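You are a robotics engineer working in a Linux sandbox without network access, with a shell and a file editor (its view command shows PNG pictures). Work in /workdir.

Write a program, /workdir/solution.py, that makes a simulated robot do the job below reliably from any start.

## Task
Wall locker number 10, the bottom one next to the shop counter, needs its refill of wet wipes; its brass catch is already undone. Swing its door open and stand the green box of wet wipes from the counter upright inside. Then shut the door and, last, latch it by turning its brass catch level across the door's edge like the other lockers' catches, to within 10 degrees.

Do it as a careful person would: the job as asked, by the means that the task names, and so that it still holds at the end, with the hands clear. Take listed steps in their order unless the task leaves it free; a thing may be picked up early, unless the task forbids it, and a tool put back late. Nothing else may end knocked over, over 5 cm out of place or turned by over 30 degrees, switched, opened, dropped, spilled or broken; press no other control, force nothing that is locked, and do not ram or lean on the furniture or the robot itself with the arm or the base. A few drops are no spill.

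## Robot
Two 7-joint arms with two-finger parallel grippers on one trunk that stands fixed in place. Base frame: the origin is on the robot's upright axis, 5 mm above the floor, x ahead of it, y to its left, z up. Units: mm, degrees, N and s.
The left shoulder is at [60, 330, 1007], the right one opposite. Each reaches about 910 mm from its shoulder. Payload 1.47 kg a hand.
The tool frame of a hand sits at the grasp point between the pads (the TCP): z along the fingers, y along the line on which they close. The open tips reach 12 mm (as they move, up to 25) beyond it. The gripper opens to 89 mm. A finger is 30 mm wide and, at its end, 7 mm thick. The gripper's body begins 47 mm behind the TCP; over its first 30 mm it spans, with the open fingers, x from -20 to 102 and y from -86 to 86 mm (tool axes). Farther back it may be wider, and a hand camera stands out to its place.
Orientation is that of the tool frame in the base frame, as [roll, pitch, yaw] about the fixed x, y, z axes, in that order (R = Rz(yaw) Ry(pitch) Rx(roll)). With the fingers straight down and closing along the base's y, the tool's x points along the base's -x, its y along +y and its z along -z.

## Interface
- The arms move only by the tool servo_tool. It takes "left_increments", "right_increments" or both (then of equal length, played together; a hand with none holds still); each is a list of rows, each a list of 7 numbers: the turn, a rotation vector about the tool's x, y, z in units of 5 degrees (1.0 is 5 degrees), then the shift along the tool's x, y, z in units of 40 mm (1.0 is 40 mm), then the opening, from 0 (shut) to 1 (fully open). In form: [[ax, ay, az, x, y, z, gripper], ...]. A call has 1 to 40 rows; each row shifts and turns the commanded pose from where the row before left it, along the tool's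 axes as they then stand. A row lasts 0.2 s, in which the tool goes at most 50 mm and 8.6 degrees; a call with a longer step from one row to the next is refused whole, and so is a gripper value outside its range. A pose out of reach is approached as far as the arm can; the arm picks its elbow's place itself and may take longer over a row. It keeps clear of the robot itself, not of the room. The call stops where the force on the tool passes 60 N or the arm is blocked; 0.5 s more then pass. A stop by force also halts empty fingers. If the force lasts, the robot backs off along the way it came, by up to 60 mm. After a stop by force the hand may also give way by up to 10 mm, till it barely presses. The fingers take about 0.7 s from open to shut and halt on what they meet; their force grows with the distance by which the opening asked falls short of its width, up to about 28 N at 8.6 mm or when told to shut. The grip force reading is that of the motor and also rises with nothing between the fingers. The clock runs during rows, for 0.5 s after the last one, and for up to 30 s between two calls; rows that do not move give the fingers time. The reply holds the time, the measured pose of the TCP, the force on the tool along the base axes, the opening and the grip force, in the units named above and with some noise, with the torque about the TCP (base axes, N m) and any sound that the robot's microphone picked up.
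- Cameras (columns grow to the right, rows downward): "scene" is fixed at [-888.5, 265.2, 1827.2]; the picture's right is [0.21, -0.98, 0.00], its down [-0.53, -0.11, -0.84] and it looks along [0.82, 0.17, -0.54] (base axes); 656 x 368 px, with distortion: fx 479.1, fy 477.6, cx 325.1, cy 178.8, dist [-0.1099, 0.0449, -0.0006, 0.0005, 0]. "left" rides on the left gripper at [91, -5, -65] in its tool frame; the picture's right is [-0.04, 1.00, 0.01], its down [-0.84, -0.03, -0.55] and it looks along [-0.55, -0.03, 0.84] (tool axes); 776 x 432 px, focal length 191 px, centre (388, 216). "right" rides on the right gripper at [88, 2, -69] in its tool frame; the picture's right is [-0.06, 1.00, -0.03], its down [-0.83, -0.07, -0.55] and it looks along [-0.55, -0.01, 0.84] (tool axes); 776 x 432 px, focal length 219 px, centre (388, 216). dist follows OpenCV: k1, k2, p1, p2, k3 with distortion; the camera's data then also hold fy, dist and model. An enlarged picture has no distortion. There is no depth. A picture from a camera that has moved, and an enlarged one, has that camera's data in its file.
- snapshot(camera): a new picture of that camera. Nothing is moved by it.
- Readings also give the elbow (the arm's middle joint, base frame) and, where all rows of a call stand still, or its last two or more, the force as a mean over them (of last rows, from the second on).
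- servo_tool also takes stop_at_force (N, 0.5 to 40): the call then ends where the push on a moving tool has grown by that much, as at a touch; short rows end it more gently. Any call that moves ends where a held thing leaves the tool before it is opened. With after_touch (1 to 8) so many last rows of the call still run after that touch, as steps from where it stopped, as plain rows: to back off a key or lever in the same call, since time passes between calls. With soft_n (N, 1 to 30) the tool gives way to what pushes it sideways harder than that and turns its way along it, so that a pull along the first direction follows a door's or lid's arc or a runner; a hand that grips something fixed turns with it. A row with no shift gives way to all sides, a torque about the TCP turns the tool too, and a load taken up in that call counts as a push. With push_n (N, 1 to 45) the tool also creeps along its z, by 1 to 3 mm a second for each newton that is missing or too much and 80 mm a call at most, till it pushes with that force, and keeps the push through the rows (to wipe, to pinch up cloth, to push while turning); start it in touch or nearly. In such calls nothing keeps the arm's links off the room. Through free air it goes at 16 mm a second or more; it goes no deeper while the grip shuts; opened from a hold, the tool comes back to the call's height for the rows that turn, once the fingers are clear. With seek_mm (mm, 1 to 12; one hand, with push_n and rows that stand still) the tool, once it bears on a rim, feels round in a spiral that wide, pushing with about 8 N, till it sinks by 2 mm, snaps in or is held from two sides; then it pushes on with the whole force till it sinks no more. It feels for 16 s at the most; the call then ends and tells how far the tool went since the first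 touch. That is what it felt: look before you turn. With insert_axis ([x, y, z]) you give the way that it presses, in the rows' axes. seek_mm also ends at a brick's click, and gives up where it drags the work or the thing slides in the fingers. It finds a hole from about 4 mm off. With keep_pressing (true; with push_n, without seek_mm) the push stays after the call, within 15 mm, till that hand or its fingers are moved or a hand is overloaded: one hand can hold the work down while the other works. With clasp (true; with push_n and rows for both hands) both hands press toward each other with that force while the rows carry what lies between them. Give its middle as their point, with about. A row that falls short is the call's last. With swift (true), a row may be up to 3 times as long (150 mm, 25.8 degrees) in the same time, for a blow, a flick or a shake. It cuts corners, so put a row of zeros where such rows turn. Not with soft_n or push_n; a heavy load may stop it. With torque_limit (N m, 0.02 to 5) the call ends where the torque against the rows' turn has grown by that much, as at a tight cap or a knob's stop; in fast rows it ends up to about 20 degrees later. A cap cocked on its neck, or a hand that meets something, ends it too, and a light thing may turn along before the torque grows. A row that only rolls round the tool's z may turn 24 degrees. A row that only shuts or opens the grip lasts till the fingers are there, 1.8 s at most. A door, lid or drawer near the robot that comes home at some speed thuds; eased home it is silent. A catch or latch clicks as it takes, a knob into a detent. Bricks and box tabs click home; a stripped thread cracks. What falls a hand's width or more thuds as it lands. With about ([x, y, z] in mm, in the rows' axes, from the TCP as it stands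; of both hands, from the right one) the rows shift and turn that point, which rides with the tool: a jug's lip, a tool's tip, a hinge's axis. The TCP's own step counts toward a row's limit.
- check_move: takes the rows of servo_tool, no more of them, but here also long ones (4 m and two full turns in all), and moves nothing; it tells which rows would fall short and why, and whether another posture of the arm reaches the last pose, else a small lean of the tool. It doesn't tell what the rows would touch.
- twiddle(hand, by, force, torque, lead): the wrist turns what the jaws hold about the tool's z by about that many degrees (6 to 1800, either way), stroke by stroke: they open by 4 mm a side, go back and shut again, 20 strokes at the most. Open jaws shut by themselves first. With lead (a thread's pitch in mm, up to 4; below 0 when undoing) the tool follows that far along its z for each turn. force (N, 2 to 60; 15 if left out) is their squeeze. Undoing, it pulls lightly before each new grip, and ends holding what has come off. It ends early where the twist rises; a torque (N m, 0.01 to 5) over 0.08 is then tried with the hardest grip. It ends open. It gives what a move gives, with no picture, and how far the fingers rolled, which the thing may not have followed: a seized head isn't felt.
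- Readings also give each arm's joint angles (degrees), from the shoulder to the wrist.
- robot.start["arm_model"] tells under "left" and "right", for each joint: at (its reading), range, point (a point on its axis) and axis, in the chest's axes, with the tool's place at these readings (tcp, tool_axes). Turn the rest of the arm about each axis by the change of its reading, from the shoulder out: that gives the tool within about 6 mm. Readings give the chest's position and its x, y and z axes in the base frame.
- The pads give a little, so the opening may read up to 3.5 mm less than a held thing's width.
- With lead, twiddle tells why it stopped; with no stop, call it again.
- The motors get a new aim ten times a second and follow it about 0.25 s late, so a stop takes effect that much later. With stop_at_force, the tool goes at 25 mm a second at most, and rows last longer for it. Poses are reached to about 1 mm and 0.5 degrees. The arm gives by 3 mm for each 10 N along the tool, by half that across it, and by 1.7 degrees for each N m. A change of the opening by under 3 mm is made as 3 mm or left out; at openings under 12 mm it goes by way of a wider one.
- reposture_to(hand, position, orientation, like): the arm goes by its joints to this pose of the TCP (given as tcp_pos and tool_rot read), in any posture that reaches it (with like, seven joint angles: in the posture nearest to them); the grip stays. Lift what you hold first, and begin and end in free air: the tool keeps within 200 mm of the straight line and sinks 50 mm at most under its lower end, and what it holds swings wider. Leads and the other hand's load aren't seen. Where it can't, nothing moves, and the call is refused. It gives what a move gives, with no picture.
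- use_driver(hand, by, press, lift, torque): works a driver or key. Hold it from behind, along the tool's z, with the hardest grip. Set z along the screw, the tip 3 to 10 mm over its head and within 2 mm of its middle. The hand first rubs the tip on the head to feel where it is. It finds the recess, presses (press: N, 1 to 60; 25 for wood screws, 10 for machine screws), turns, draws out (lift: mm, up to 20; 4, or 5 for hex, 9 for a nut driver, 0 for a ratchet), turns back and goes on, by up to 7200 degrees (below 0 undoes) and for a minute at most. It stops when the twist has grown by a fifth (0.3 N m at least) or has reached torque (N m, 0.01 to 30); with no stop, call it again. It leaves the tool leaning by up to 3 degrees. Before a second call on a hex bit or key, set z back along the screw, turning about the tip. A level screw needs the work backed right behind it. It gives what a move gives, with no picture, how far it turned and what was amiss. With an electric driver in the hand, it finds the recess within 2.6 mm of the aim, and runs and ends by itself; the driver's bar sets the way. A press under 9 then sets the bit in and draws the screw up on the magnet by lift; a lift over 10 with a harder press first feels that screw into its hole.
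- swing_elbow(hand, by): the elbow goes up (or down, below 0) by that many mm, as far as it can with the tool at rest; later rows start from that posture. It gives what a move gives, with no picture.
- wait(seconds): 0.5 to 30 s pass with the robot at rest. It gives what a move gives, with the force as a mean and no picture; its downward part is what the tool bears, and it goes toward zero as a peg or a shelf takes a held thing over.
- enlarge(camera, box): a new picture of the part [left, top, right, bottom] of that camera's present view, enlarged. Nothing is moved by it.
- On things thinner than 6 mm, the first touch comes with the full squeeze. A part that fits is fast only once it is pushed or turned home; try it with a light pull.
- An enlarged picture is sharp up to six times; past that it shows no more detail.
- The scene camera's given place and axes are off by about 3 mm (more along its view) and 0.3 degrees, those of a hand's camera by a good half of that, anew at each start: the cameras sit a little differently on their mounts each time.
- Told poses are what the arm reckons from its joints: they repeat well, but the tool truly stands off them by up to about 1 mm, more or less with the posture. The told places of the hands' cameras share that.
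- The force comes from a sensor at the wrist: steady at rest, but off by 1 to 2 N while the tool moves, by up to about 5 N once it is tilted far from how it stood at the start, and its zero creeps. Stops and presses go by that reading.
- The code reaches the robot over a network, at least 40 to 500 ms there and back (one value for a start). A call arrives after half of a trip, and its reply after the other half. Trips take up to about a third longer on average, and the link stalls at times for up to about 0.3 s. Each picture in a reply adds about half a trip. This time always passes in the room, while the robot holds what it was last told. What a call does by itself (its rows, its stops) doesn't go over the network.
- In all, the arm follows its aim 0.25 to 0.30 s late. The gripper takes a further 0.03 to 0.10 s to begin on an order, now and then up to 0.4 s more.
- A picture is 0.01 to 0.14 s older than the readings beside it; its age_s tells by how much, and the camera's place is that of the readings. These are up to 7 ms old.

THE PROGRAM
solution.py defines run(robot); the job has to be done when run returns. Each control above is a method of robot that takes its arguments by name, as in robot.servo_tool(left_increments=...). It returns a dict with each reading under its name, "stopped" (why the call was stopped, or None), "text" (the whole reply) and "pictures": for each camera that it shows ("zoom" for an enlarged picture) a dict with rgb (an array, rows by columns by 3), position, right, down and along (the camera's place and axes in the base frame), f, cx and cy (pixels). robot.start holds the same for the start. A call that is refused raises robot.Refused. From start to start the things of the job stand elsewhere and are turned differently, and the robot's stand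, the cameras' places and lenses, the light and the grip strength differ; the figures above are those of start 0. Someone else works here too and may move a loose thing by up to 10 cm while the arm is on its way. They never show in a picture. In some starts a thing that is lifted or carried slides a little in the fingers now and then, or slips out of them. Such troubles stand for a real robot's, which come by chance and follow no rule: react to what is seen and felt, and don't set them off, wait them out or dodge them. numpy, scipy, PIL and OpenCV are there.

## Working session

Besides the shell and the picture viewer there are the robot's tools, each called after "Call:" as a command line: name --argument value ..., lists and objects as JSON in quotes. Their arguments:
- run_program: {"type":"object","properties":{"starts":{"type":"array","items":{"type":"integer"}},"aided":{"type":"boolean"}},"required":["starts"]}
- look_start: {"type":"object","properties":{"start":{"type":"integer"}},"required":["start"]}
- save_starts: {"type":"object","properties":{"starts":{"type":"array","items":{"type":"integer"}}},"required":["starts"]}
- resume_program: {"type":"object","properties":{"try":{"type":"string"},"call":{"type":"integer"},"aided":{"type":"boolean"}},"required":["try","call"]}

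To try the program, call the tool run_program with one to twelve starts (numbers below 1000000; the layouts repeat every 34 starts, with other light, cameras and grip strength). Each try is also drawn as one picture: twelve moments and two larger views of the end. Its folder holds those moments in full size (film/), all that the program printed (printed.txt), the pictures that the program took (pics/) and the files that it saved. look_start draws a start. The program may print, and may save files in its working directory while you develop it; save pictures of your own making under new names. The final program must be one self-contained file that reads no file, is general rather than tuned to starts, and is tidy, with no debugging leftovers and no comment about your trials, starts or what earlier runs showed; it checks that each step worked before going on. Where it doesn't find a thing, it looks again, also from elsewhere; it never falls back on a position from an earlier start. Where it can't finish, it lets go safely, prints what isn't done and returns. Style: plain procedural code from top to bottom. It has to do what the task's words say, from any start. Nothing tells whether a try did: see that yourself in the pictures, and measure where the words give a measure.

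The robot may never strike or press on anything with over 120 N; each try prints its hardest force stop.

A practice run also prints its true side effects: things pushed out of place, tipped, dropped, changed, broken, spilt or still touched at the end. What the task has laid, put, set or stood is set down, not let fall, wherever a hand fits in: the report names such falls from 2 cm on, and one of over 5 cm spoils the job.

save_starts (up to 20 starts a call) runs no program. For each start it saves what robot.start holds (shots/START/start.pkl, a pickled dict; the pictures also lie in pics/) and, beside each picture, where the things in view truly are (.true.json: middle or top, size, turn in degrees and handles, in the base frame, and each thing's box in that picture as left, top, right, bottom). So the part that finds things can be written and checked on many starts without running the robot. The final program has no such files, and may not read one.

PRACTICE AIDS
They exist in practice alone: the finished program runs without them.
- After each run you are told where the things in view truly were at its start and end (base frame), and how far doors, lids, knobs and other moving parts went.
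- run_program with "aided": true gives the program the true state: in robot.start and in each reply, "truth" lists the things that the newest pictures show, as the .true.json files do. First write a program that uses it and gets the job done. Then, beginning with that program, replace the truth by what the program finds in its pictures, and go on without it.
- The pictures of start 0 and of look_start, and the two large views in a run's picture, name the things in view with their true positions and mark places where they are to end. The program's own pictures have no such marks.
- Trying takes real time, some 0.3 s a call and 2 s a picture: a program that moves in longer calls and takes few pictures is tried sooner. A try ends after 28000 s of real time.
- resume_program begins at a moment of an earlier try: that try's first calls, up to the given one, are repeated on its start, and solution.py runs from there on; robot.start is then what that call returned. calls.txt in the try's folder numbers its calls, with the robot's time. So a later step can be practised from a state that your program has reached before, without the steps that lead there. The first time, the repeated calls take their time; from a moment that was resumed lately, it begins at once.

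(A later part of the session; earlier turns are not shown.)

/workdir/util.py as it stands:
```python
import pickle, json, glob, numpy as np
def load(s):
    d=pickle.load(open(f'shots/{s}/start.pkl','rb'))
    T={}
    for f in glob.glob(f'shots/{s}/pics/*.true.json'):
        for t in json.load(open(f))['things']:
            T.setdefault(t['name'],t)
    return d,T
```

View /workdir/pics/sheet0.png

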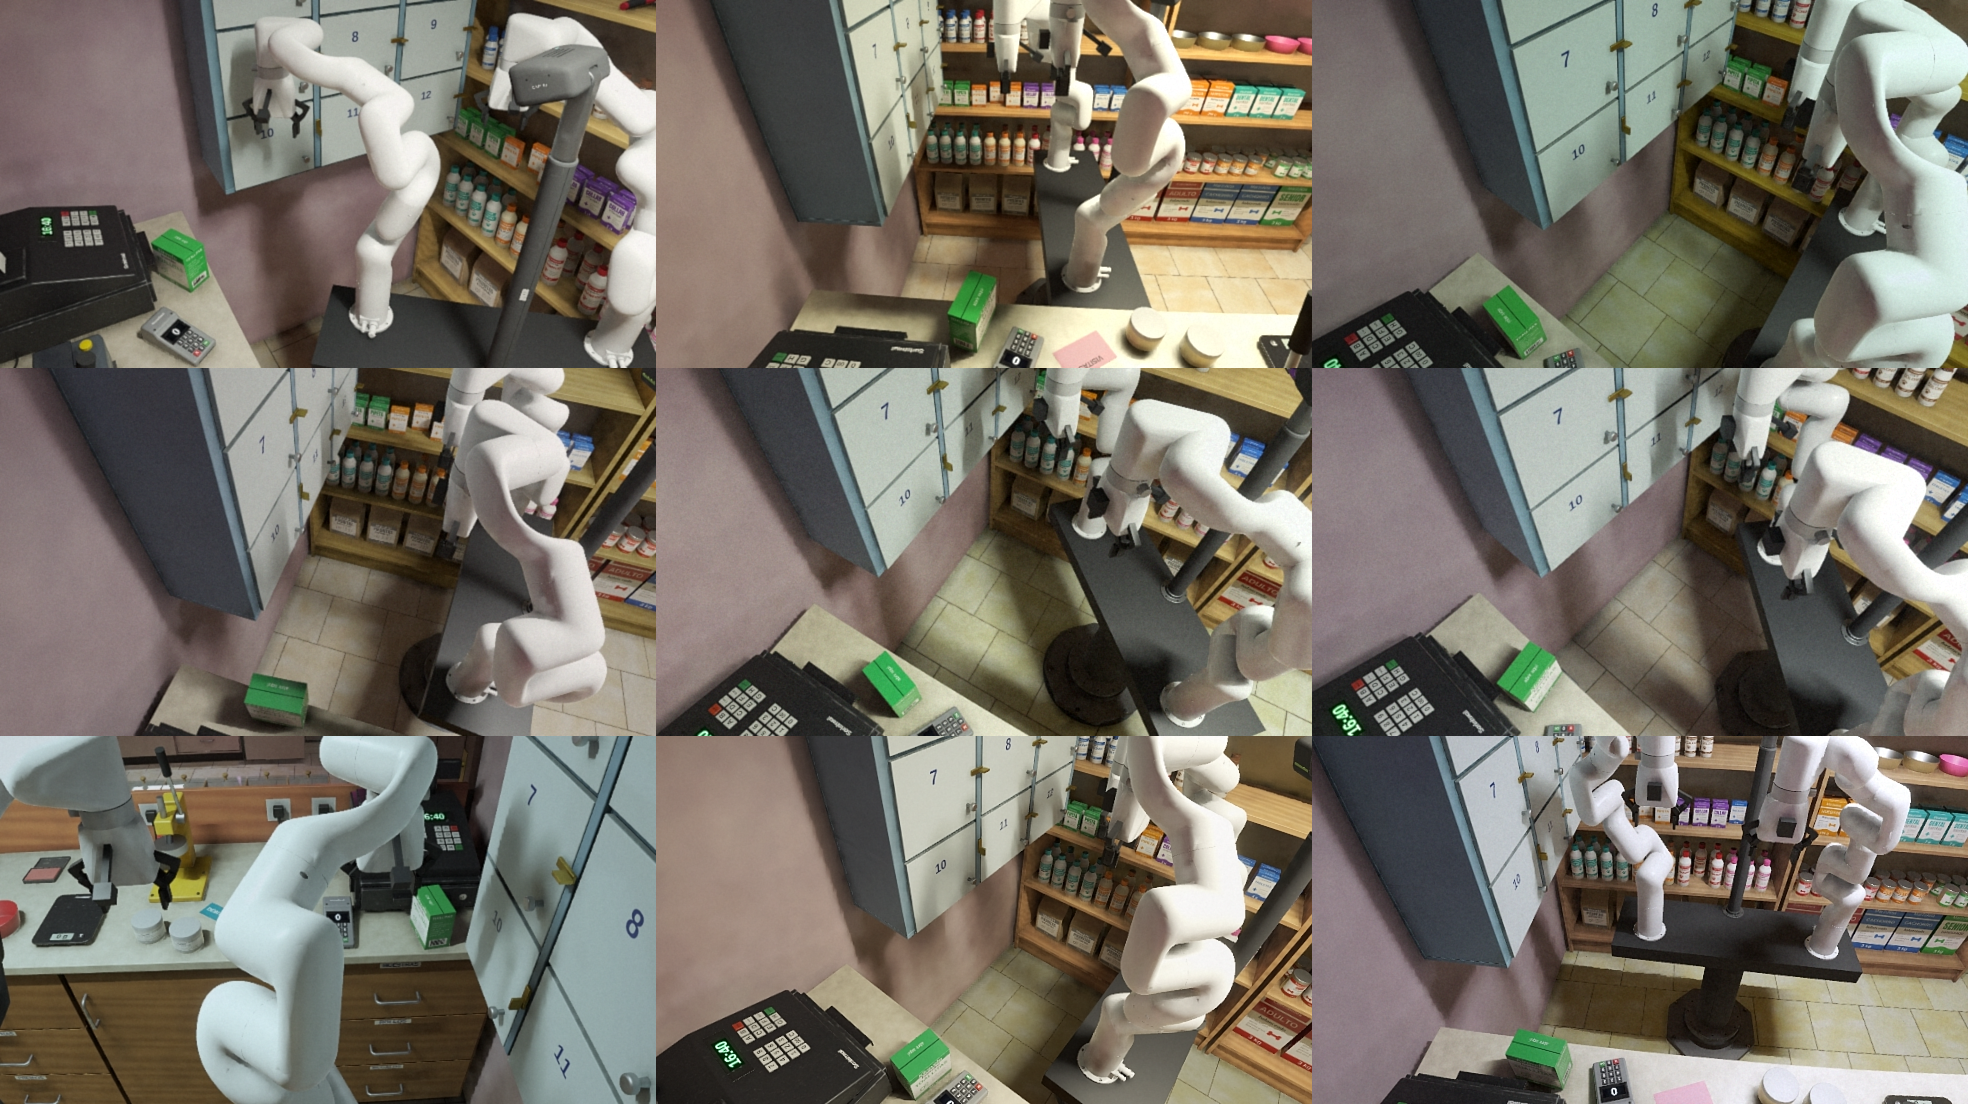

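View /workdir/pics/sheet1.png

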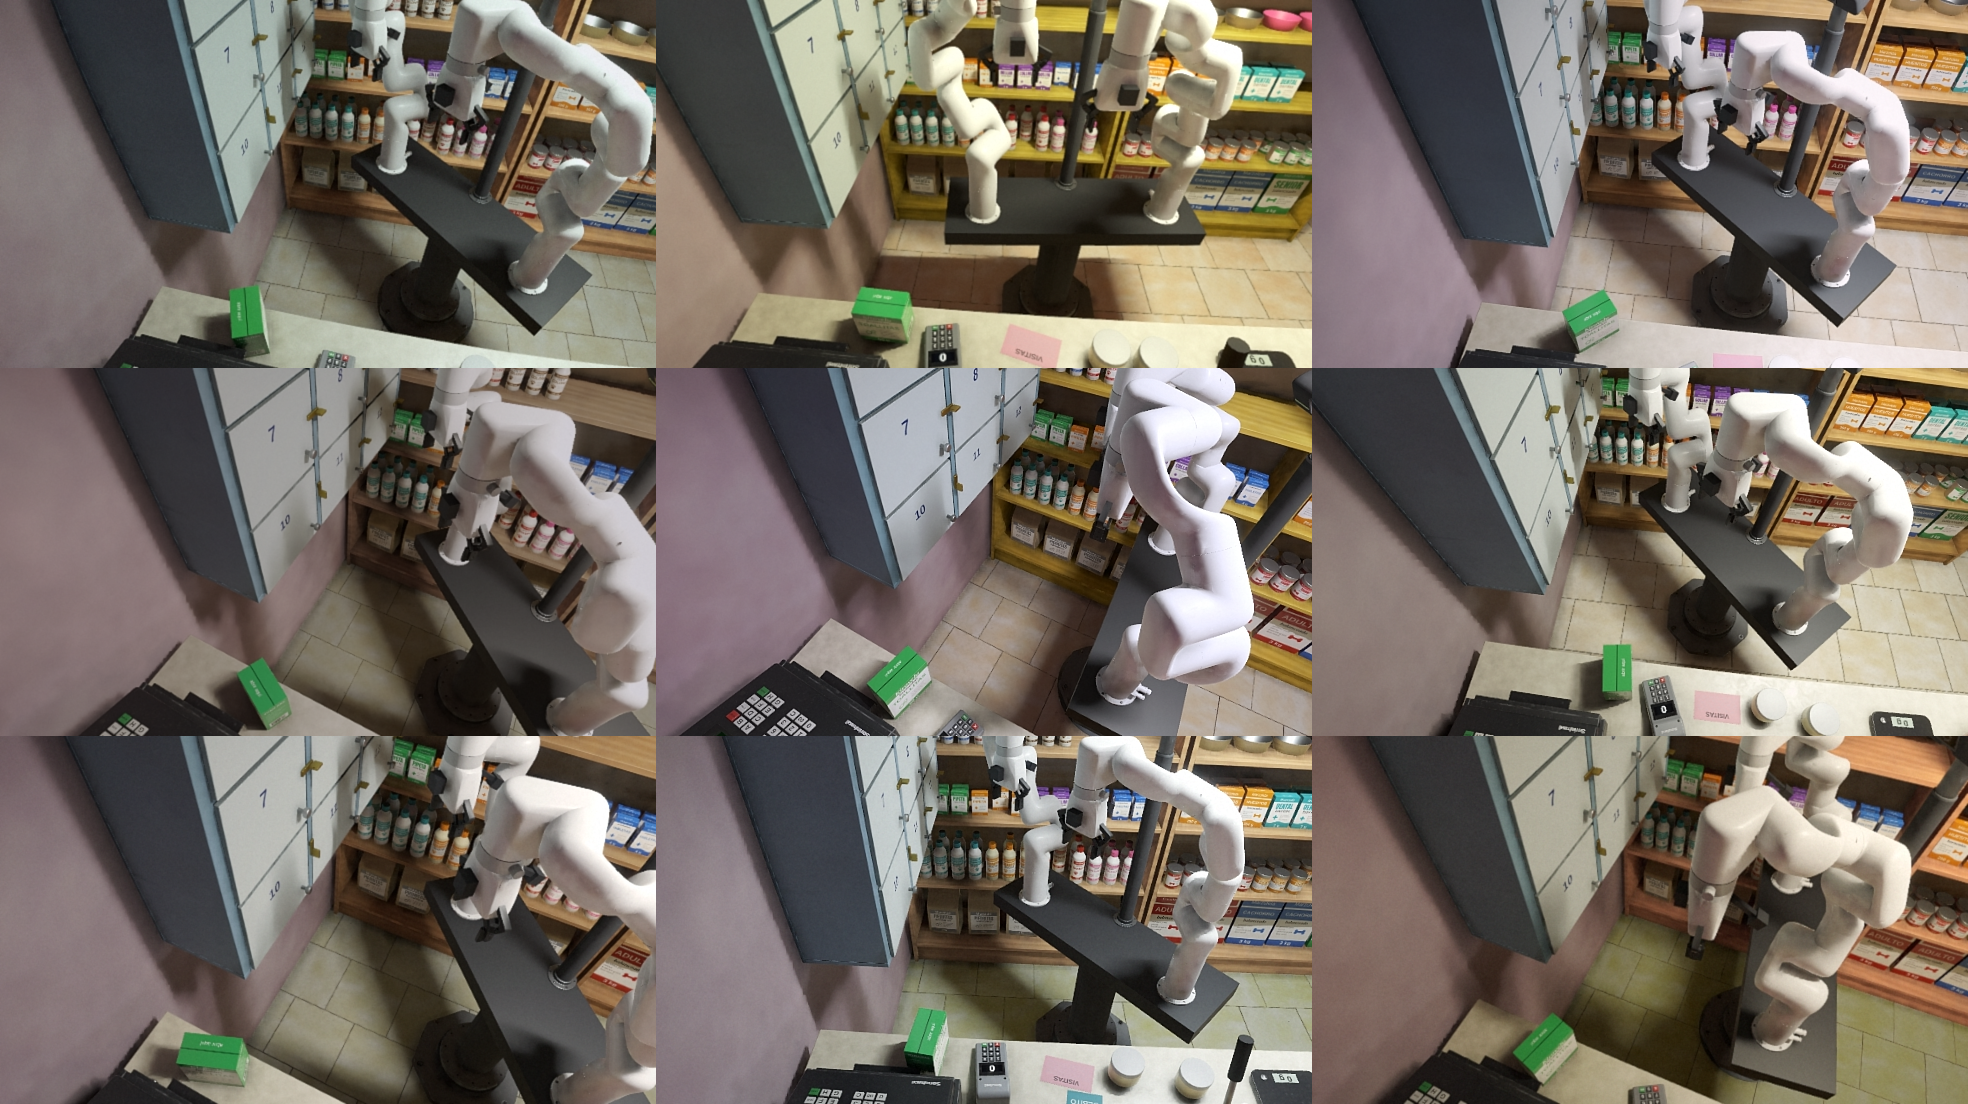

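View /workdir/pics/sheet2.png

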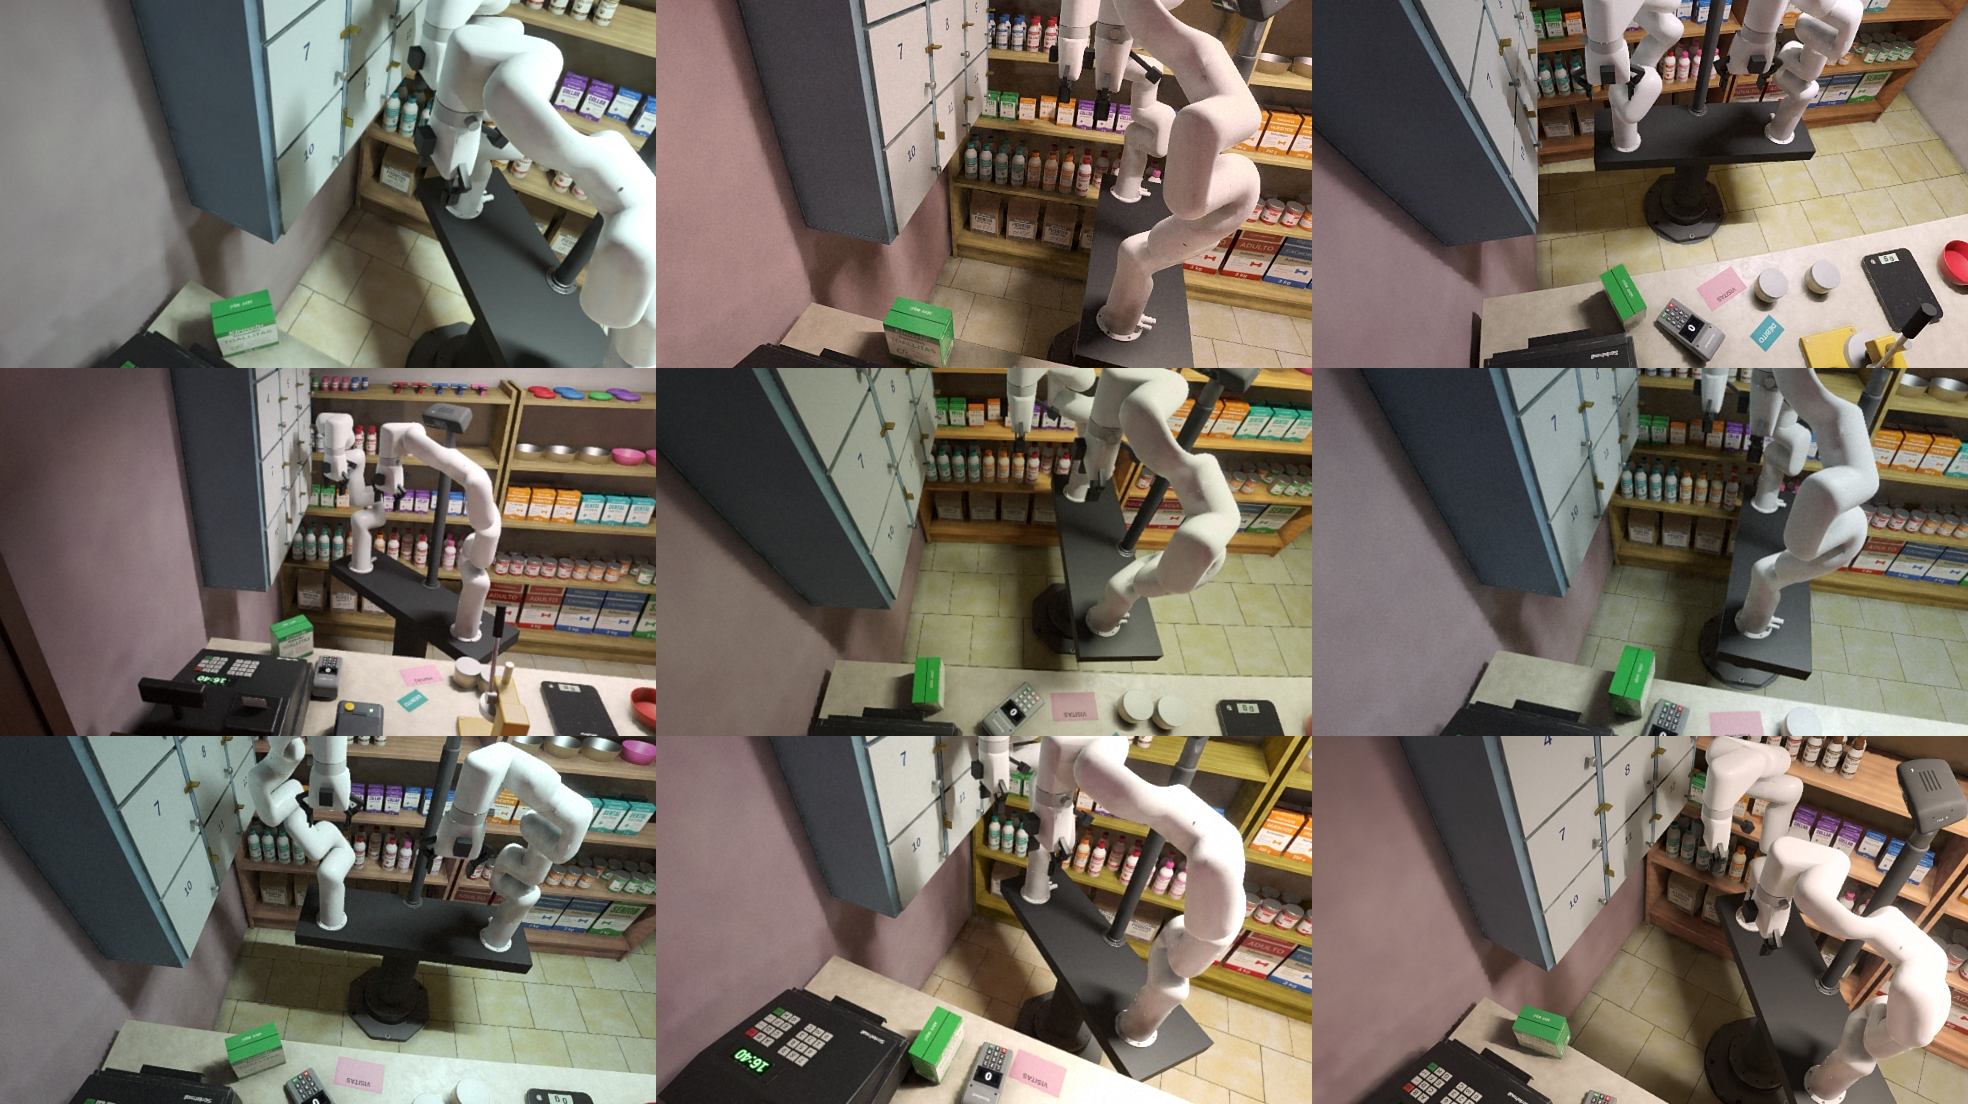

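View /workdir/pics/sheet3.png

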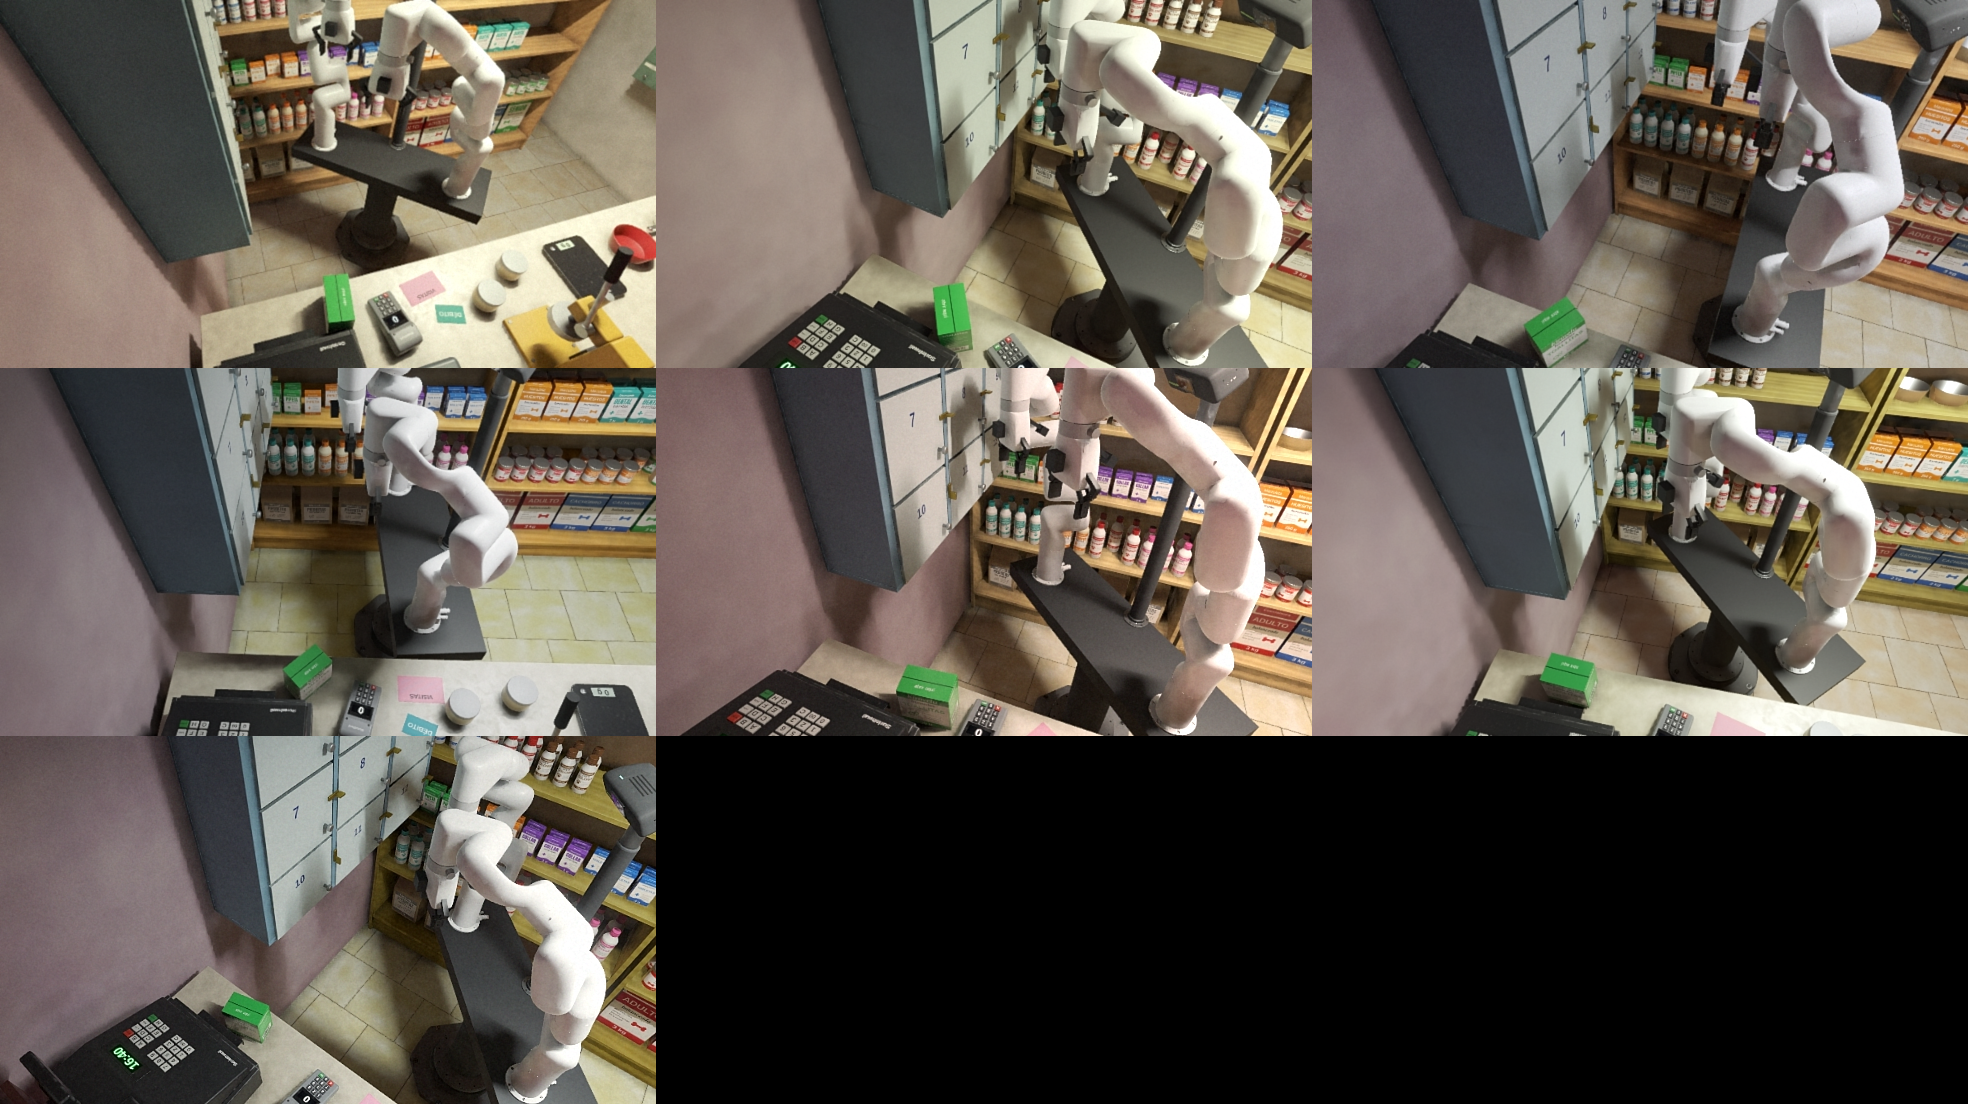

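```bash
cd /workdir; cat >> util.py <<'E'
def frame(T):
    """locker frame: origin = door ten's hinge foot; X into wall, Y left"""
    D=T['locker ten door']; o=np.array(D['pivot'])
    P=[];Q=[]
    off={'ten':(0,0),'eleven':(1,0),'twelve':(2,0),'seven':(0,1),'eight':(1,1),'nine':(2,1),'four':(0,2),'five':(1,2)}
    for n,(i,j) in off.items():
        t=T.get(f'locker {n} door')
        if t and abs(t['now'])<.2:
            for k,l in (('pivot',(0,0)),('centre',(5.7,-133.))):
                P.append(t[k][:2]);Q.append((l[0],l[1]-290*i))
            P.append(t['handles'][0][:2]);Q.append((-20.7,-228.5-290*i))
        t=T.get(f'locker {n} catch')
        if t: P.append(t['pivot'][:2]);Q.append((-0.5,-277.2-290*i))
    P=np.array(P);Q=np.array(Q);p=P-P.mean(0);q=Q-Q.mean(0)
    a=np.arctan2((q[:,0]*p[:,1]-q[:,1]*p[:,0]).sum(),(p*q).sum())
    R=np.array([[np.cos(a),-np.sin(a),0],[np.sin(a),np.cos(a),0],[0,0,1]])
    o[:2]=P.mean(0)-R[:2,:2]@Q.mean(0)
    return o,R,np.degrees(a)
E
python3 -c "
from util import *
np.set_printoptions(precision=1,suppress=True,linewidth=200)
A=[]
for s in range(34):
    d,T=load(s);o,R,a=frame(T);L=lambda p:R.T@(np.array(p)-o)
    D=T.get('locker ten door');C=T.get('locker ten catch');B=T.get('wet wipes box')
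    A.append(np.r_[L(D['centre']),L(D['handles'][0]),L(C['pivot']),L(C['handles'][0]),L(C['centre'])])
    print(s,'%.1f'%a,'base',L([0,0,0])[:2].round(),'LS',L([60,330,1007]).round(),'RS',L([60,-330,1007])[:2].round(),'box',L(B['centre']).round(),'yaw %.0f'%((B['yaw']-a+90)%180-90),B['foot_top_z'][0]-o[2],'L',L(d['left_tcp_pos']).round(),'R',L(d['right_tcp_pos']).round(), 'key',L(T['card reader five key']['centre']).round() if 'card reader five key' in T else '')
print(np.mean(A,0),np.std(A,0))
for s in range(34):
    d,T=load(s);print(s,d['left_joint angles'],d['right_joint angles'])
d,T=load(0);o,R,a=frame(T)
for n,t in T.items(): print(n,R.T@(np.array(t['centre'])-o))
"
```

```text
0 40.6 base [-654. -450.] LS [-393. -238.  -24.] RS [-823. -739.] box [-116.  212.  -94.] yaw 29 -156.0 L [-141.  -88.  240.] R [-389. -631.  239.] key 
1 -1.8 base [-610. -397.] LS [-561.  -65.  -21.] RS [-540. -725.] box [-248.  208.  -93.] yaw 74 -156.0 L [-425. -136.  326.] R [-294. -350.  240.] key 
2 -1.6 base [-691. -463.] LS [-640. -132.  -27.] RS [-622. -792.] box [-79. 217. -97.] yaw -6 -156.0 L [-478. -224.  308.] R [-371. -461.  240.] key 
3 6.1 base [-657. -419.] LS [-562.  -97.  -27.] RS [-632. -754.] box [-94. 170. -93.] yaw 7 -156.0 L [-369. -152.  240.] R [-336. -421.  240.] key 
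4 -45.3 base [-635. -449.] LS [-828. -174.  -23.] RS [-359. -638.] box [-157.  212.  -99.] yaw -15 -156.0 L [-450. -188.  241.] R [-250. -376.  240.] key 
5 -47.3 base [-630. -476.] LS [-832. -208.  -35.] RS [-347. -656.] box [-128.  203.  -97.] yaw -80 -156.0 L [-462. -203.  240.] R [-247. -393.  240.] key 
6 -92.0 base [-633. -445.] LS [-965. -396.  -29.] RS [-305. -373.] box [-16. 211. -98.] yaw -81 -156.0 L [-613. -125.  240.] R [-207. -110.  240.] key 
7 2.7 base [-635. -459.] LS [-559. -132.  -29.] RS [-591. -792.] box [-238.  238. -101.] yaw 81 -157.0 L [-401. -239.  304.] R [-315. -444.  239.] key 
8 -87.8 base [-648. -499.] LS [-976. -426.  -36.] RS [-316. -451.] box [-120.  220.  -97.] yaw -7 -156.0 L [-625. -179.  239.] R [-336. -261.  266.] key 
9 -46.2 base [-644. -451.] LS [-840. -180.  -21.] RS [-364. -636.] box [-89. 207. -97.] yaw -66 -156.0 L [-475. -179.  240.] R [-254. -413.  239.] key 
10 -93.9 base [-676. -426.] LS [-1009.  -388.   -32.] RS [-351. -344.] box [-164.  199. -100.] yaw -2 -156.0 L [-653. -106.  240.] R [-430. -221.  283.] key 
11 -45.9 base [-634. -443.] LS [-829. -170.  -30.] RS [-355. -630.] box [-129.  183.  -97.] yaw 39 -156.0 L [-450. -180.  240.] R [-243. -421.  240.] key 
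12 -45.1 base [-652. -458.] LS [-844. -183.  -38.] RS [-376. -649.] box [-106.  195.  -98.] yaw -27 -156.0 L [-388. -170.  239.] R [-262. -438.  240.] key 
13 0.4 base [-687. -477.] LS [-625. -148.  -23.] RS [-630. -808.] box [-131.  207.  -92.] yaw 79 -156.0 L [-433. -179.  283.] R [-367. -474.  240.] key 
14 -42.0 base [-606. -399.] LS [-782. -113.  -32.] RS [-341. -604.] box [-218.  191.  -96.] yaw -81 -156.0 L [-418. -139.  240.] R [-215. -386.  240.] key 
15 -40.6 base [-656. -458.] LS [-825. -168.  -31.] RS [-396. -669.] box [ -5. 200. -92.] yaw 21 -156.0 L [-390. -170.  240.] R [-267. -405.  240.] key 
16 -45.0 base [-672. -456.] LS [-863. -180.  -33.] RS [-397. -647.] box [-114.  209.  -92.] yaw 83 -157.0 L [-481. -200.  240.] R [-281. -437.  239.] key 
17 -5.0 base [-648. -494.] LS [-617. -160.  -24.] RS [-559. -817.] box [-80. 204. -92.] yaw 74 -156.0 L [-346.  -30.  240.] R [-333. -436.  239.] key [-354.  210. -125.]
18 -41.1 base [-569. -355.] LS [-740.  -67.  -28.] RS [-307. -564.] box [-13. 187. -94.] yaw 46 -156.0 L [-279.  -91.  240.] R [-179. -316.  241.] key 
19 3.7 base [-654. -433.] LS [-573. -108.  -23.] RS [-616. -766.] box [-121.  186.  -95.] yaw -2 -156.0 L [-422. -212.  287.] R [-335. -409.  239.] key 
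20 -84.3 base [-635. -502.] LS [-957. -409.  -29.] RS [-300. -475.] box [-200.  211.  -92.] yaw -70 -157.0 L [-577. -186.  239.] R [-238. -203.  240.] key 
21 -45.8 base [-563. -463.] LS [-758. -190.  -27.] RS [-285. -650.] box [-111.  183.  -93.] yaw 39 -156.0 L [-397. -189.  272.] R [-183. -372.  239.] key 
22 -3.1 base [-720. -427.] LS [-678.  -94.  -37.] RS [-643. -753.] box [-113.  205.  -98.] yaw -85 -156.0 L [-498. -196.  284.] R [-329. -418.  240.] key 
23 5.0 base [-624. -488.] LS [-535. -164.  -22.] RS [-593. -822.] box [-208.  180.  -95.] yaw 85 -156.0 L [-420. -239.  319.] R [-304. -511.  240.] key 
24 -87.1 base [-689. -493.] LS [-1015.  -416.   -35.] RS [-356. -450.] box [-226.  203.  -92.] yaw 28 -156.0 L [-664. -173.  239.] R [-356. -286.  271.] key 
25 -46.4 base [-538. -365.] LS [-736.  -94.  -36.] RS [-258. -549.] box [-263.  279.  -92.] yaw 88 -156.0 L [-363.  -97.  240.] R [-156. -280.  240.] key 
26 -41.3 base [-649. -472.] LS [-822. -184.  -26.] RS [-386. -680.] box [-54. 162. -93.] yaw 12 -156.0 L [-479. -200.  240.] R [-267. -384.  240.] key 
27 -47.9 base [-689. -472.] LS [-893. -206.  -38.] RS [-404. -649.] box [-189.  235.  -92.] yaw 80 -156.0 L [-441. -169.  240.] R [-371. -427.  286.] key 
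28 -40.3 base [-538. -363.] LS [-706.  -73.  -29.] RS [-279. -576.] box [-133.  227.  -96.] yaw -52 -156.0 L [-267.  -81.  241.] R [-149. -321.  240.] key 
29 1.6 base [-639. -432.] LS [-570. -104.  -39.] RS [-588. -763.] box [-115.  198.  -99.] yaw 59 -156.0 L [-440. -181.  308.] R [-320. -406.  240.] key 
30 -3.8 base [-603. -421.] LS [-565.  -87.  -38.] RS [-522. -746.] box [-191.  219.  -99.] yaw 44 -156.0 L [-349. -123.  240.] R [-287. -369.  240.] key 
31 -45.0 base [-567. -351.] LS [-758.  -75.  -34.] RS [-291. -542.] box [-179.  225.  -97.] yaw 9 -156.0 L [-372.  -97.  271.] R [-177. -328.  240.] key 
32 -40.3 base [-532. -367.] LS [-699.  -76.  -21.] RS [-273. -580.] box [-51. 209. -98.] yaw -3 -156.0 L [-269.  -76.  240.] R [-218. -311.  271.] key 
33 -43.3 base [-617. -487.] LS [-800. -205.  -37.] RS [-347. -686.] box [-63. 213. -99.] yaw 14 -156.0 L [-373. -181.  240.] R [-305. -417.  240.] key 
[   5.5 -133.   110.4  -20.6 -228.2   50.    -0.8 -277.3  130.   -16.8 -277.3  130.    -8.6 -277.2  138.9] [0.3 0.3 0.5 0.3 0.3 0.  0.2 0.3 0.  0.3 0.2 0.  0.3 0.4 0.3]
0 [-72.9, -21.2, 0.8, 85.4, 0.4, 115.8, 108.0] [48.8, 11.3, 8.0, 49.9, -1.8, 118.8, -124.2]
1 [53.2, -28.0, -8.0, 68.0, -5.8, 139.8, -138.3] [49.2, 11.0, 7.5, 50.9, -1.6, 118.2, -124.1]
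2 [56.6, -26.6, -10.2, 71.0, -6.3, 135.1, -137.0] [46.9, 3.2, 4.6, 60.0, -0.3, 116.8, -128.6]
3 [70.6, -43.1, -20.8, 92.6, -17.7, 127.2, -136.0] [48.3, 11.5, 8.4, 48.9, -2.0, 119.6, -124.4]
4 [37.8, -5.7, 8.4, 70.9, 0.9, 114.7, -133.4] [76.4, -29.6, -28.9, 86.1, -15.9, 119.3, -137.1]
5 [44.2, -5.6, 2.0, 68.4, 0.2, 117.1, -133.8] [73.0, -27.1, -27.7, 82.8, -14.3, 120.9, -139.4]
6 [51.8, 11.8, 3.5, 47.9, -0.8, 120.3, -125.2] [-69.2, -27.4, 25.6, 85.1, 13.2, 119.3, 140.4]
7 [48.4, -25.8, -7.2, 71.4, -4.2, 134.1, -140.9] [48.1, 11.5, 8.5, 48.6, -1.8, 120.1, -124.6]
8 [43.9, 9.1, 11.2, 50.5, -2.1, 120.6, -126.1] [74.3, -38.9, -21.2, 81.5, -18.3, 134.0, -135.4]
9 [38.6, -8.7, 6.1, 74.7, 1.1, 114.0, -134.9] [73.5, -36.0, -25.2, 90.6, -17.1, 121.6, -136.4]
10 [59.0, 16.8, -6.0, 39.9, 2.2, 123.3, -125.4] [56.5, -36.1, -8.1, 81.2, -6.4, 134.4, -134.6]
11 [40.5, -4.5, 6.1, 68.4, 0.5, 116.1, -133.1] [70.4, -36.0, -23.5, 89.0, -16.3, 123.6, -138.1]
12 [37.7, 22.4, 13.2, 29.6, -6.4, 128.5, -134.1] [75.2, -35.3, -25.2, 86.0, -17.4, 125.3, -136.2]
13 [64.9, -35.8, -19.5, 80.7, -15.5, 132.4, -141.7] [49.5, 4.9, 3.1, 58.6, -0.3, 116.5, -127.6]
14 [45.1, -6.9, 0.8, 70.5, 0.1, 116.4, -134.0] [74.8, -34.0, -26.0, 86.8, -17.1, 123.3, -136.7]
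15 [32.4, 9.6, 10.9, 50.7, -2.0, 119.7, -137.8] [73.6, -25.5, -28.8, 82.5, -13.6, 119.4, -139.3]
16 [37.9, -3.1, 9.2, 66.2, 0.6, 116.9, -132.6] [75.5, -36.4, -25.2, 87.8, -17.9, 124.6, -135.7]
17 [-74.4, -26.3, 31.1, 83.8, 15.1, 118.2, 141.2] [49.0, 10.2, 6.9, 51.5, -1.4, 118.5, -124.8]
18 [39.1, 18.9, 9.0, 37.6, -3.5, 123.7, -134.2] [75.5, -29.4, -28.2, 85.2, -15.7, 120.1, -137.5]
19 [51.8, -31.8, -7.9, 81.1, -5.4, 130.2, -138.5] [53.2, 13.4, 3.4, 47.0, -0.9, 119.6, -123.9]
20 [56.3, 10.5, -3.3, 49.9, 0.8, 119.6, -126.6] [-70.2, -32.0, 31.5, 84.8, 19.1, 121.9, 147.6]
21 [39.9, -2.8, 5.3, 60.2, 0.3, 122.6, -134.6] [77.8, -26.6, -30.5, 83.7, -15.1, 118.9, -137.5]
22 [54.7, -26.5, -9.7, 75.2, -5.7, 130.8, -137.7] [42.1, 23.4, 3.9, 27.7, -1.9, 128.8, -135.5]
23 [52.9, -31.6, -7.1, 71.5, -5.7, 139.7, -137.5] [47.3, 4.5, 5.4, 59.3, -0.5, 116.2, -127.5]
24 [43.6, 8.3, 11.1, 51.8, -1.9, 120.1, -126.3] [72.6, -41.9, -18.1, 81.8, -17.9, 137.3, -134.4]
25 [40.3, -4.7, 5.9, 67.2, 0.5, 117.4, -133.7] [81.9, -28.0, -31.8, 81.5, -16.9, 121.7, -135.8]
26 [40.2, -12.4, 2.8, 77.4, 0.7, 115.0, -136.8] [75.0, -21.0, -31.0, 80.7, -11.9, 116.9, -139.7]
27 [35.2, 21.0, 16.6, 32.2, -7.4, 127.4, -133.7] [53.9, -23.1, -9.8, 72.3, -5.1, 130.4, -138.4]
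28 [32.2, 10.2, 12.0, 50.3, -2.3, 119.4, -137.1] [73.5, -27.5, -28.0, 84.4, -14.4, 119.6, -138.9]
29 [55.9, -28.7, -8.7, 68.3, -6.5, 139.9, -136.7] [49.4, 16.8, 9.0, 38.3, -3.2, 125.0, -123.8]
30 [60.7, -35.8, -19.5, 88.4, -13.8, 125.0, -143.3] [50.8, 15.2, 5.6, 40.9, -1.7, 123.9, -124.6]
31 [35.3, 5.7, 15.3, 48.0, -1.8, 126.4, -130.5] [70.1, -34.1, -23.8, 87.2, -15.8, 123.7, -138.9]
32 [36.1, 6.0, 4.8, 57.6, -0.5, 116.5, -139.3] [54.0, -20.6, -9.5, 78.5, -3.8, 121.9, -137.1]
33 [29.7, 9.4, 13.4, 49.8, -2.5, 121.1, -138.3] [51.3, -23.5, -7.9, 84.2, -3.4, 119.1, -137.5]
locker ten door [   5.9 -132.7  110. ]
wet wipes box [-116.1  211.8  -94. ]
locker ten catch [  -8.6 -277.1  139. ]
locker seven door [   5.9 -132.7  350. ]
locker eight door [   5.4 -423.5  350. ]
locker four door [   5.9 -132.7  590. ]
locker eleven door [   5.4 -423.5  110. ]
coconut cologne bottle [ -359.8 -1027.2   249. ]
locker eleven catch [  -8.5 -557.9  130. ]
strawberry cologne bottle [ -291.1 -1027.    249. ]
locker eight catch [  -8.5 -557.9  370. ]
locker nine door [   5.6 -713.6  350. ]
locker twelve door [   5.6 -713.6  110. ]
```

Call:
save_starts --starts '[34,35,39,40,43,49,50,68,77,83,111,117,145,151,3409,3415,34009,340015]'

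```text
shots/34: start.pkl, pics/000_scene.true.json, pics/000_right.true.json, pics/000_left.true.json
shots/35: start.pkl, pics/000_scene.true.json, pics/000_right.true.json, pics/000_left.true.json
shots/39: start.pkl, pics/000_scene.true.json, pics/000_right.true.json, pics/000_left.true.json
shots/40: start.pkl, pics/000_scene.true.json, pics/000_right.true.json, pics/000_left.true.json
shots/43: start.pkl, pics/000_scene.true.json, pics/000_right.true.json, pics/000_left.true.json
shots/49: start.pkl, pics/000_scene.true.json, pics/000_right.true.json, pics/000_left.true.json
shots/50: start.pkl, pics/000_scene.true.json, pics/000_right.true.json, pics/000_left.true.json
shots/68: start.pkl, pics/000_scene.true.json, pics/000_right.true.json, pics/000_left.true.json
shots/77: start.pkl, pics/000_scene.true.json, pics/000_right.true.json, pics/000_left.true.json
shots/83: start.pkl, pics/000_scene.true.json, pics/000_right.true.json, pics/000_left.true.json
shots/111: start.pkl, pics/000_scene.true.json, pics/000_right.true.json, pics/000_left.true.json
shots/117: start.pkl, pics/000_scene.true.json, pics/000_right.true.json, pics/000_left.true.json
shots/145: start.pkl, pics/000_scene.true.json, pics/000_right.true.json, pics/000_left.true.json
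shots/151: start.pkl, pics/000_scene.true.json, pics/000_right.true.json, pics/000_left.true.json
shots/3409: start.pkl, pics/000_scene.true.json, pics/000_right.true.json, pics/000_left.true.json
shots/3415: start.pkl, pics/000_scene.true.json, pics/000_right.true.json, pics/000_left.true.json
shots/34009: start.pkl, pics/000_scene.true.json, pics/000_right.true.json, pics/000_left.true.json
shots/340015: start.pkl, pics/000_scene.true.json, pics/000_right.true.json, pics/000_left.true.json
```

```bash
cd /workdir; python3 -c "
from util import *
import os
np.set_printoptions(precision=1,suppress=True,linewidth=200)
for s in sorted([0,1,5,6,9,15,16,34, 35, 39, 40, 43, 49, 50, 68, 77, 83, 111, 117, 145, 151, 3409, 3415, 34009, 340015],key=lambda s:(s%34,s)):
    d,T=load(s);o,R,a=frame(T);L=lambda p:R.T@(np.array(p)-o)
    B=T.get('wet wipes box')
    print(s%34,s,'%.1f'%a,'base',L([0,0,0]).round(),'box',L(B['centre']).round(),'yaw %.0f'%((B['yaw']-a+180)%360-180),B['size'],'L',L(d['left_tcp_pos']).round(),d['pictures']['scene']['position'],T['locker ten door']['now'],T['locker ten catch']['now'])
"
```

```text
0 0 40.6 base [ -654.  -450. -1031.] box [-116.  212.  -94.] yaw 29 [124.0, 75.0, 124.0] L [-141.  -88.  240.] [-888.5  265.2 1827.2] 0.0 90.0
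0 34 40.6 base [ -654.  -450. -1031.] box [-116.  212.  -94.] yaw 29 [124.0, 75.0, 124.0] L [-344. -367.  298.] [-380.6  796.4 1936.2] 0.0 90.0
0 68 40.6 base [ -654.  -450. -1031.] box [-117.  212.  -94.] yaw 29 [124.0, 75.0, 124.0] L [-340. -383.  310.] [-346.4 1219.8 1659.7] 0.0 90.0
1 1 -1.8 base [ -610.  -397. -1028.] box [-248.  208.  -93.] yaw -106 [126.0, 65.0, 126.0] L [-425. -136.  326.] [ 332.5 1065.2 1655. ] 0.0 90.0
1 35 -1.8 base [ -610.  -397. -1028.] box [-248.  208.  -93.] yaw -106 [126.0, 65.0, 126.0] L [-347. -107.  240.] [ 356.2  989.1 1761.8] 0.0 90.0
5 5 -47.3 base [ -630.  -476. -1042.] box [-128.  203.  -97.] yaw -80 [118.0, 75.0, 118.0] L [-462. -203.  240.] [ 609.3  421.3 1917.1] 0.0 90.0
5 39 -47.3 base [ -630.  -476. -1042.] box [-128.  203.  -97.] yaw -80 [118.0, 75.0, 118.0] L [-460. -205.  240.] [1002.4  815.  1957.8] 0.0 90.0
6 6 -92.0 base [ -633.  -445. -1036.] box [-16. 211. -98.] yaw -81 [117.0, 69.0, 117.0] L [-613. -125.  240.] [-311.9 -294.2 1742.8] 0.0 90.0
6 40 -92.0 base [ -633.  -445. -1036.] box [-16. 211. -98.] yaw -81 [117.0, 69.0, 117.0] L [-609. -126.  239.] [1076.4 -539.2 1718.7] 0.0 90.0
9 9 -46.2 base [ -644.  -451. -1028.] box [-89. 207. -97.] yaw 114 [119.0, 68.0, 119.0] L [-475. -179.  240.] [ 931.4  484.2 1772.4] 0.0 90.0
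9 43 -46.3 base [ -643.  -452. -1028.] box [-90. 207. -97.] yaw 114 [119.0, 68.0, 119.0] L [-460. -189.  269.] [ 985.7  808.9 1950.4] 0.0 90.0
9 77 -46.2 base [ -644.  -451. -1028.] box [-89. 207. -97.] yaw 114 [119.0, 68.0, 119.0] L [-461. -188.  240.] [ 799.   511.8 1802.2] 0.0 90.0
9 111 -46.2 base [ -644.  -451. -1028.] box [-88. 208. -97.] yaw 114 [119.0, 68.0, 119.0] L [-444. -201.  240.] [1099.3  494.2 2145.4] 0.0 90.0
9 145 -46.2 base [ -644.  -451. -1028.] box [-88. 208. -97.] yaw 114 [119.0, 68.0, 119.0] L [-449. -197.  239.] [1133.2  484.1 1619.4] 0.0 90.0
9 3409 -46.2 base [ -643.  -452. -1028.] box [-89. 207. -97.] yaw 114 [119.0, 68.0, 119.0] L [-416. -133.  240.] [ 882.   480.5 1818.5] 0.0 90.0
9 34009 -46.2 base [ -644.  -451. -1028.] box [-88. 208. -97.] yaw 114 [119.0, 68.0, 119.0] L [-442. -202.  270.] [1099.5  408.2 1717.8] 0.0 90.0
15 15 -40.6 base [ -656.  -458. -1038.] box [ -5. 200. -92.] yaw 21 [128.0, 70.0, 128.0] L [-390. -170.  240.] [ 775.9  449.2 1918.9] 0.0 90.0
15 49 -40.5 base [ -656.  -458. -1038.] box [ -5. 199. -92.] yaw 21 [128.0, 70.0, 128.0] L [-481. -190.  240.] [ 836.6  456.6 1863.5] 0.0 90.0
15 83 -40.6 base [ -656.  -458. -1038.] box [ -5. 200. -92.] yaw 21 [128.0, 70.0, 128.0] L [-478. -191.  240.] [ 792.2  676.4 1630.5] 0.0 90.0
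15 117 -40.6 base [ -656.  -458. -1038.] box [ -5. 200. -92.] yaw 21 [128.0, 70.0, 128.0] L [-457. -206.  271.] [ 878.1  398.5 1894.4] 0.0 90.0
15 151 -40.5 base [ -656.  -458. -1038.] box [ -5. 199. -92.] yaw 21 [128.0, 70.0, 128.0] L [-485. -187.  239.] [ 800.3  468.  1866.3] 0.0 90.0
15 3415 -40.5 base [ -656.  -458. -1038.] box [ -5. 199. -92.] yaw 21 [128.0, 70.0, 128.0] L [-484. -188.  240.] [ 886.9  437.6 1887.2] 0.0 90.0
15 340015 -40.5 base [ -656.  -458. -1038.] box [ -5. 199. -92.] yaw 21 [128.0, 70.0, 128.0] L [-451. -211.  240.] [ 769.9  448.9 1914.7] 0.0 90.0
16 16 -45.0 base [ -672.  -456. -1040.] box [-114.  209.  -92.] yaw -97 [128.0, 69.0, 128.0] L [-481. -200.  240.] [1192.1  674.4 1960.3] 0.0 90.0
16 50 -45.0 base [ -672.  -456. -1040.] box [-114.  209.  -92.] yaw -97 [128.0, 69.0, 128.0] L [-486. -196.  240.] [ 697.5  584.9 1751.8] 0.0 90.0
```

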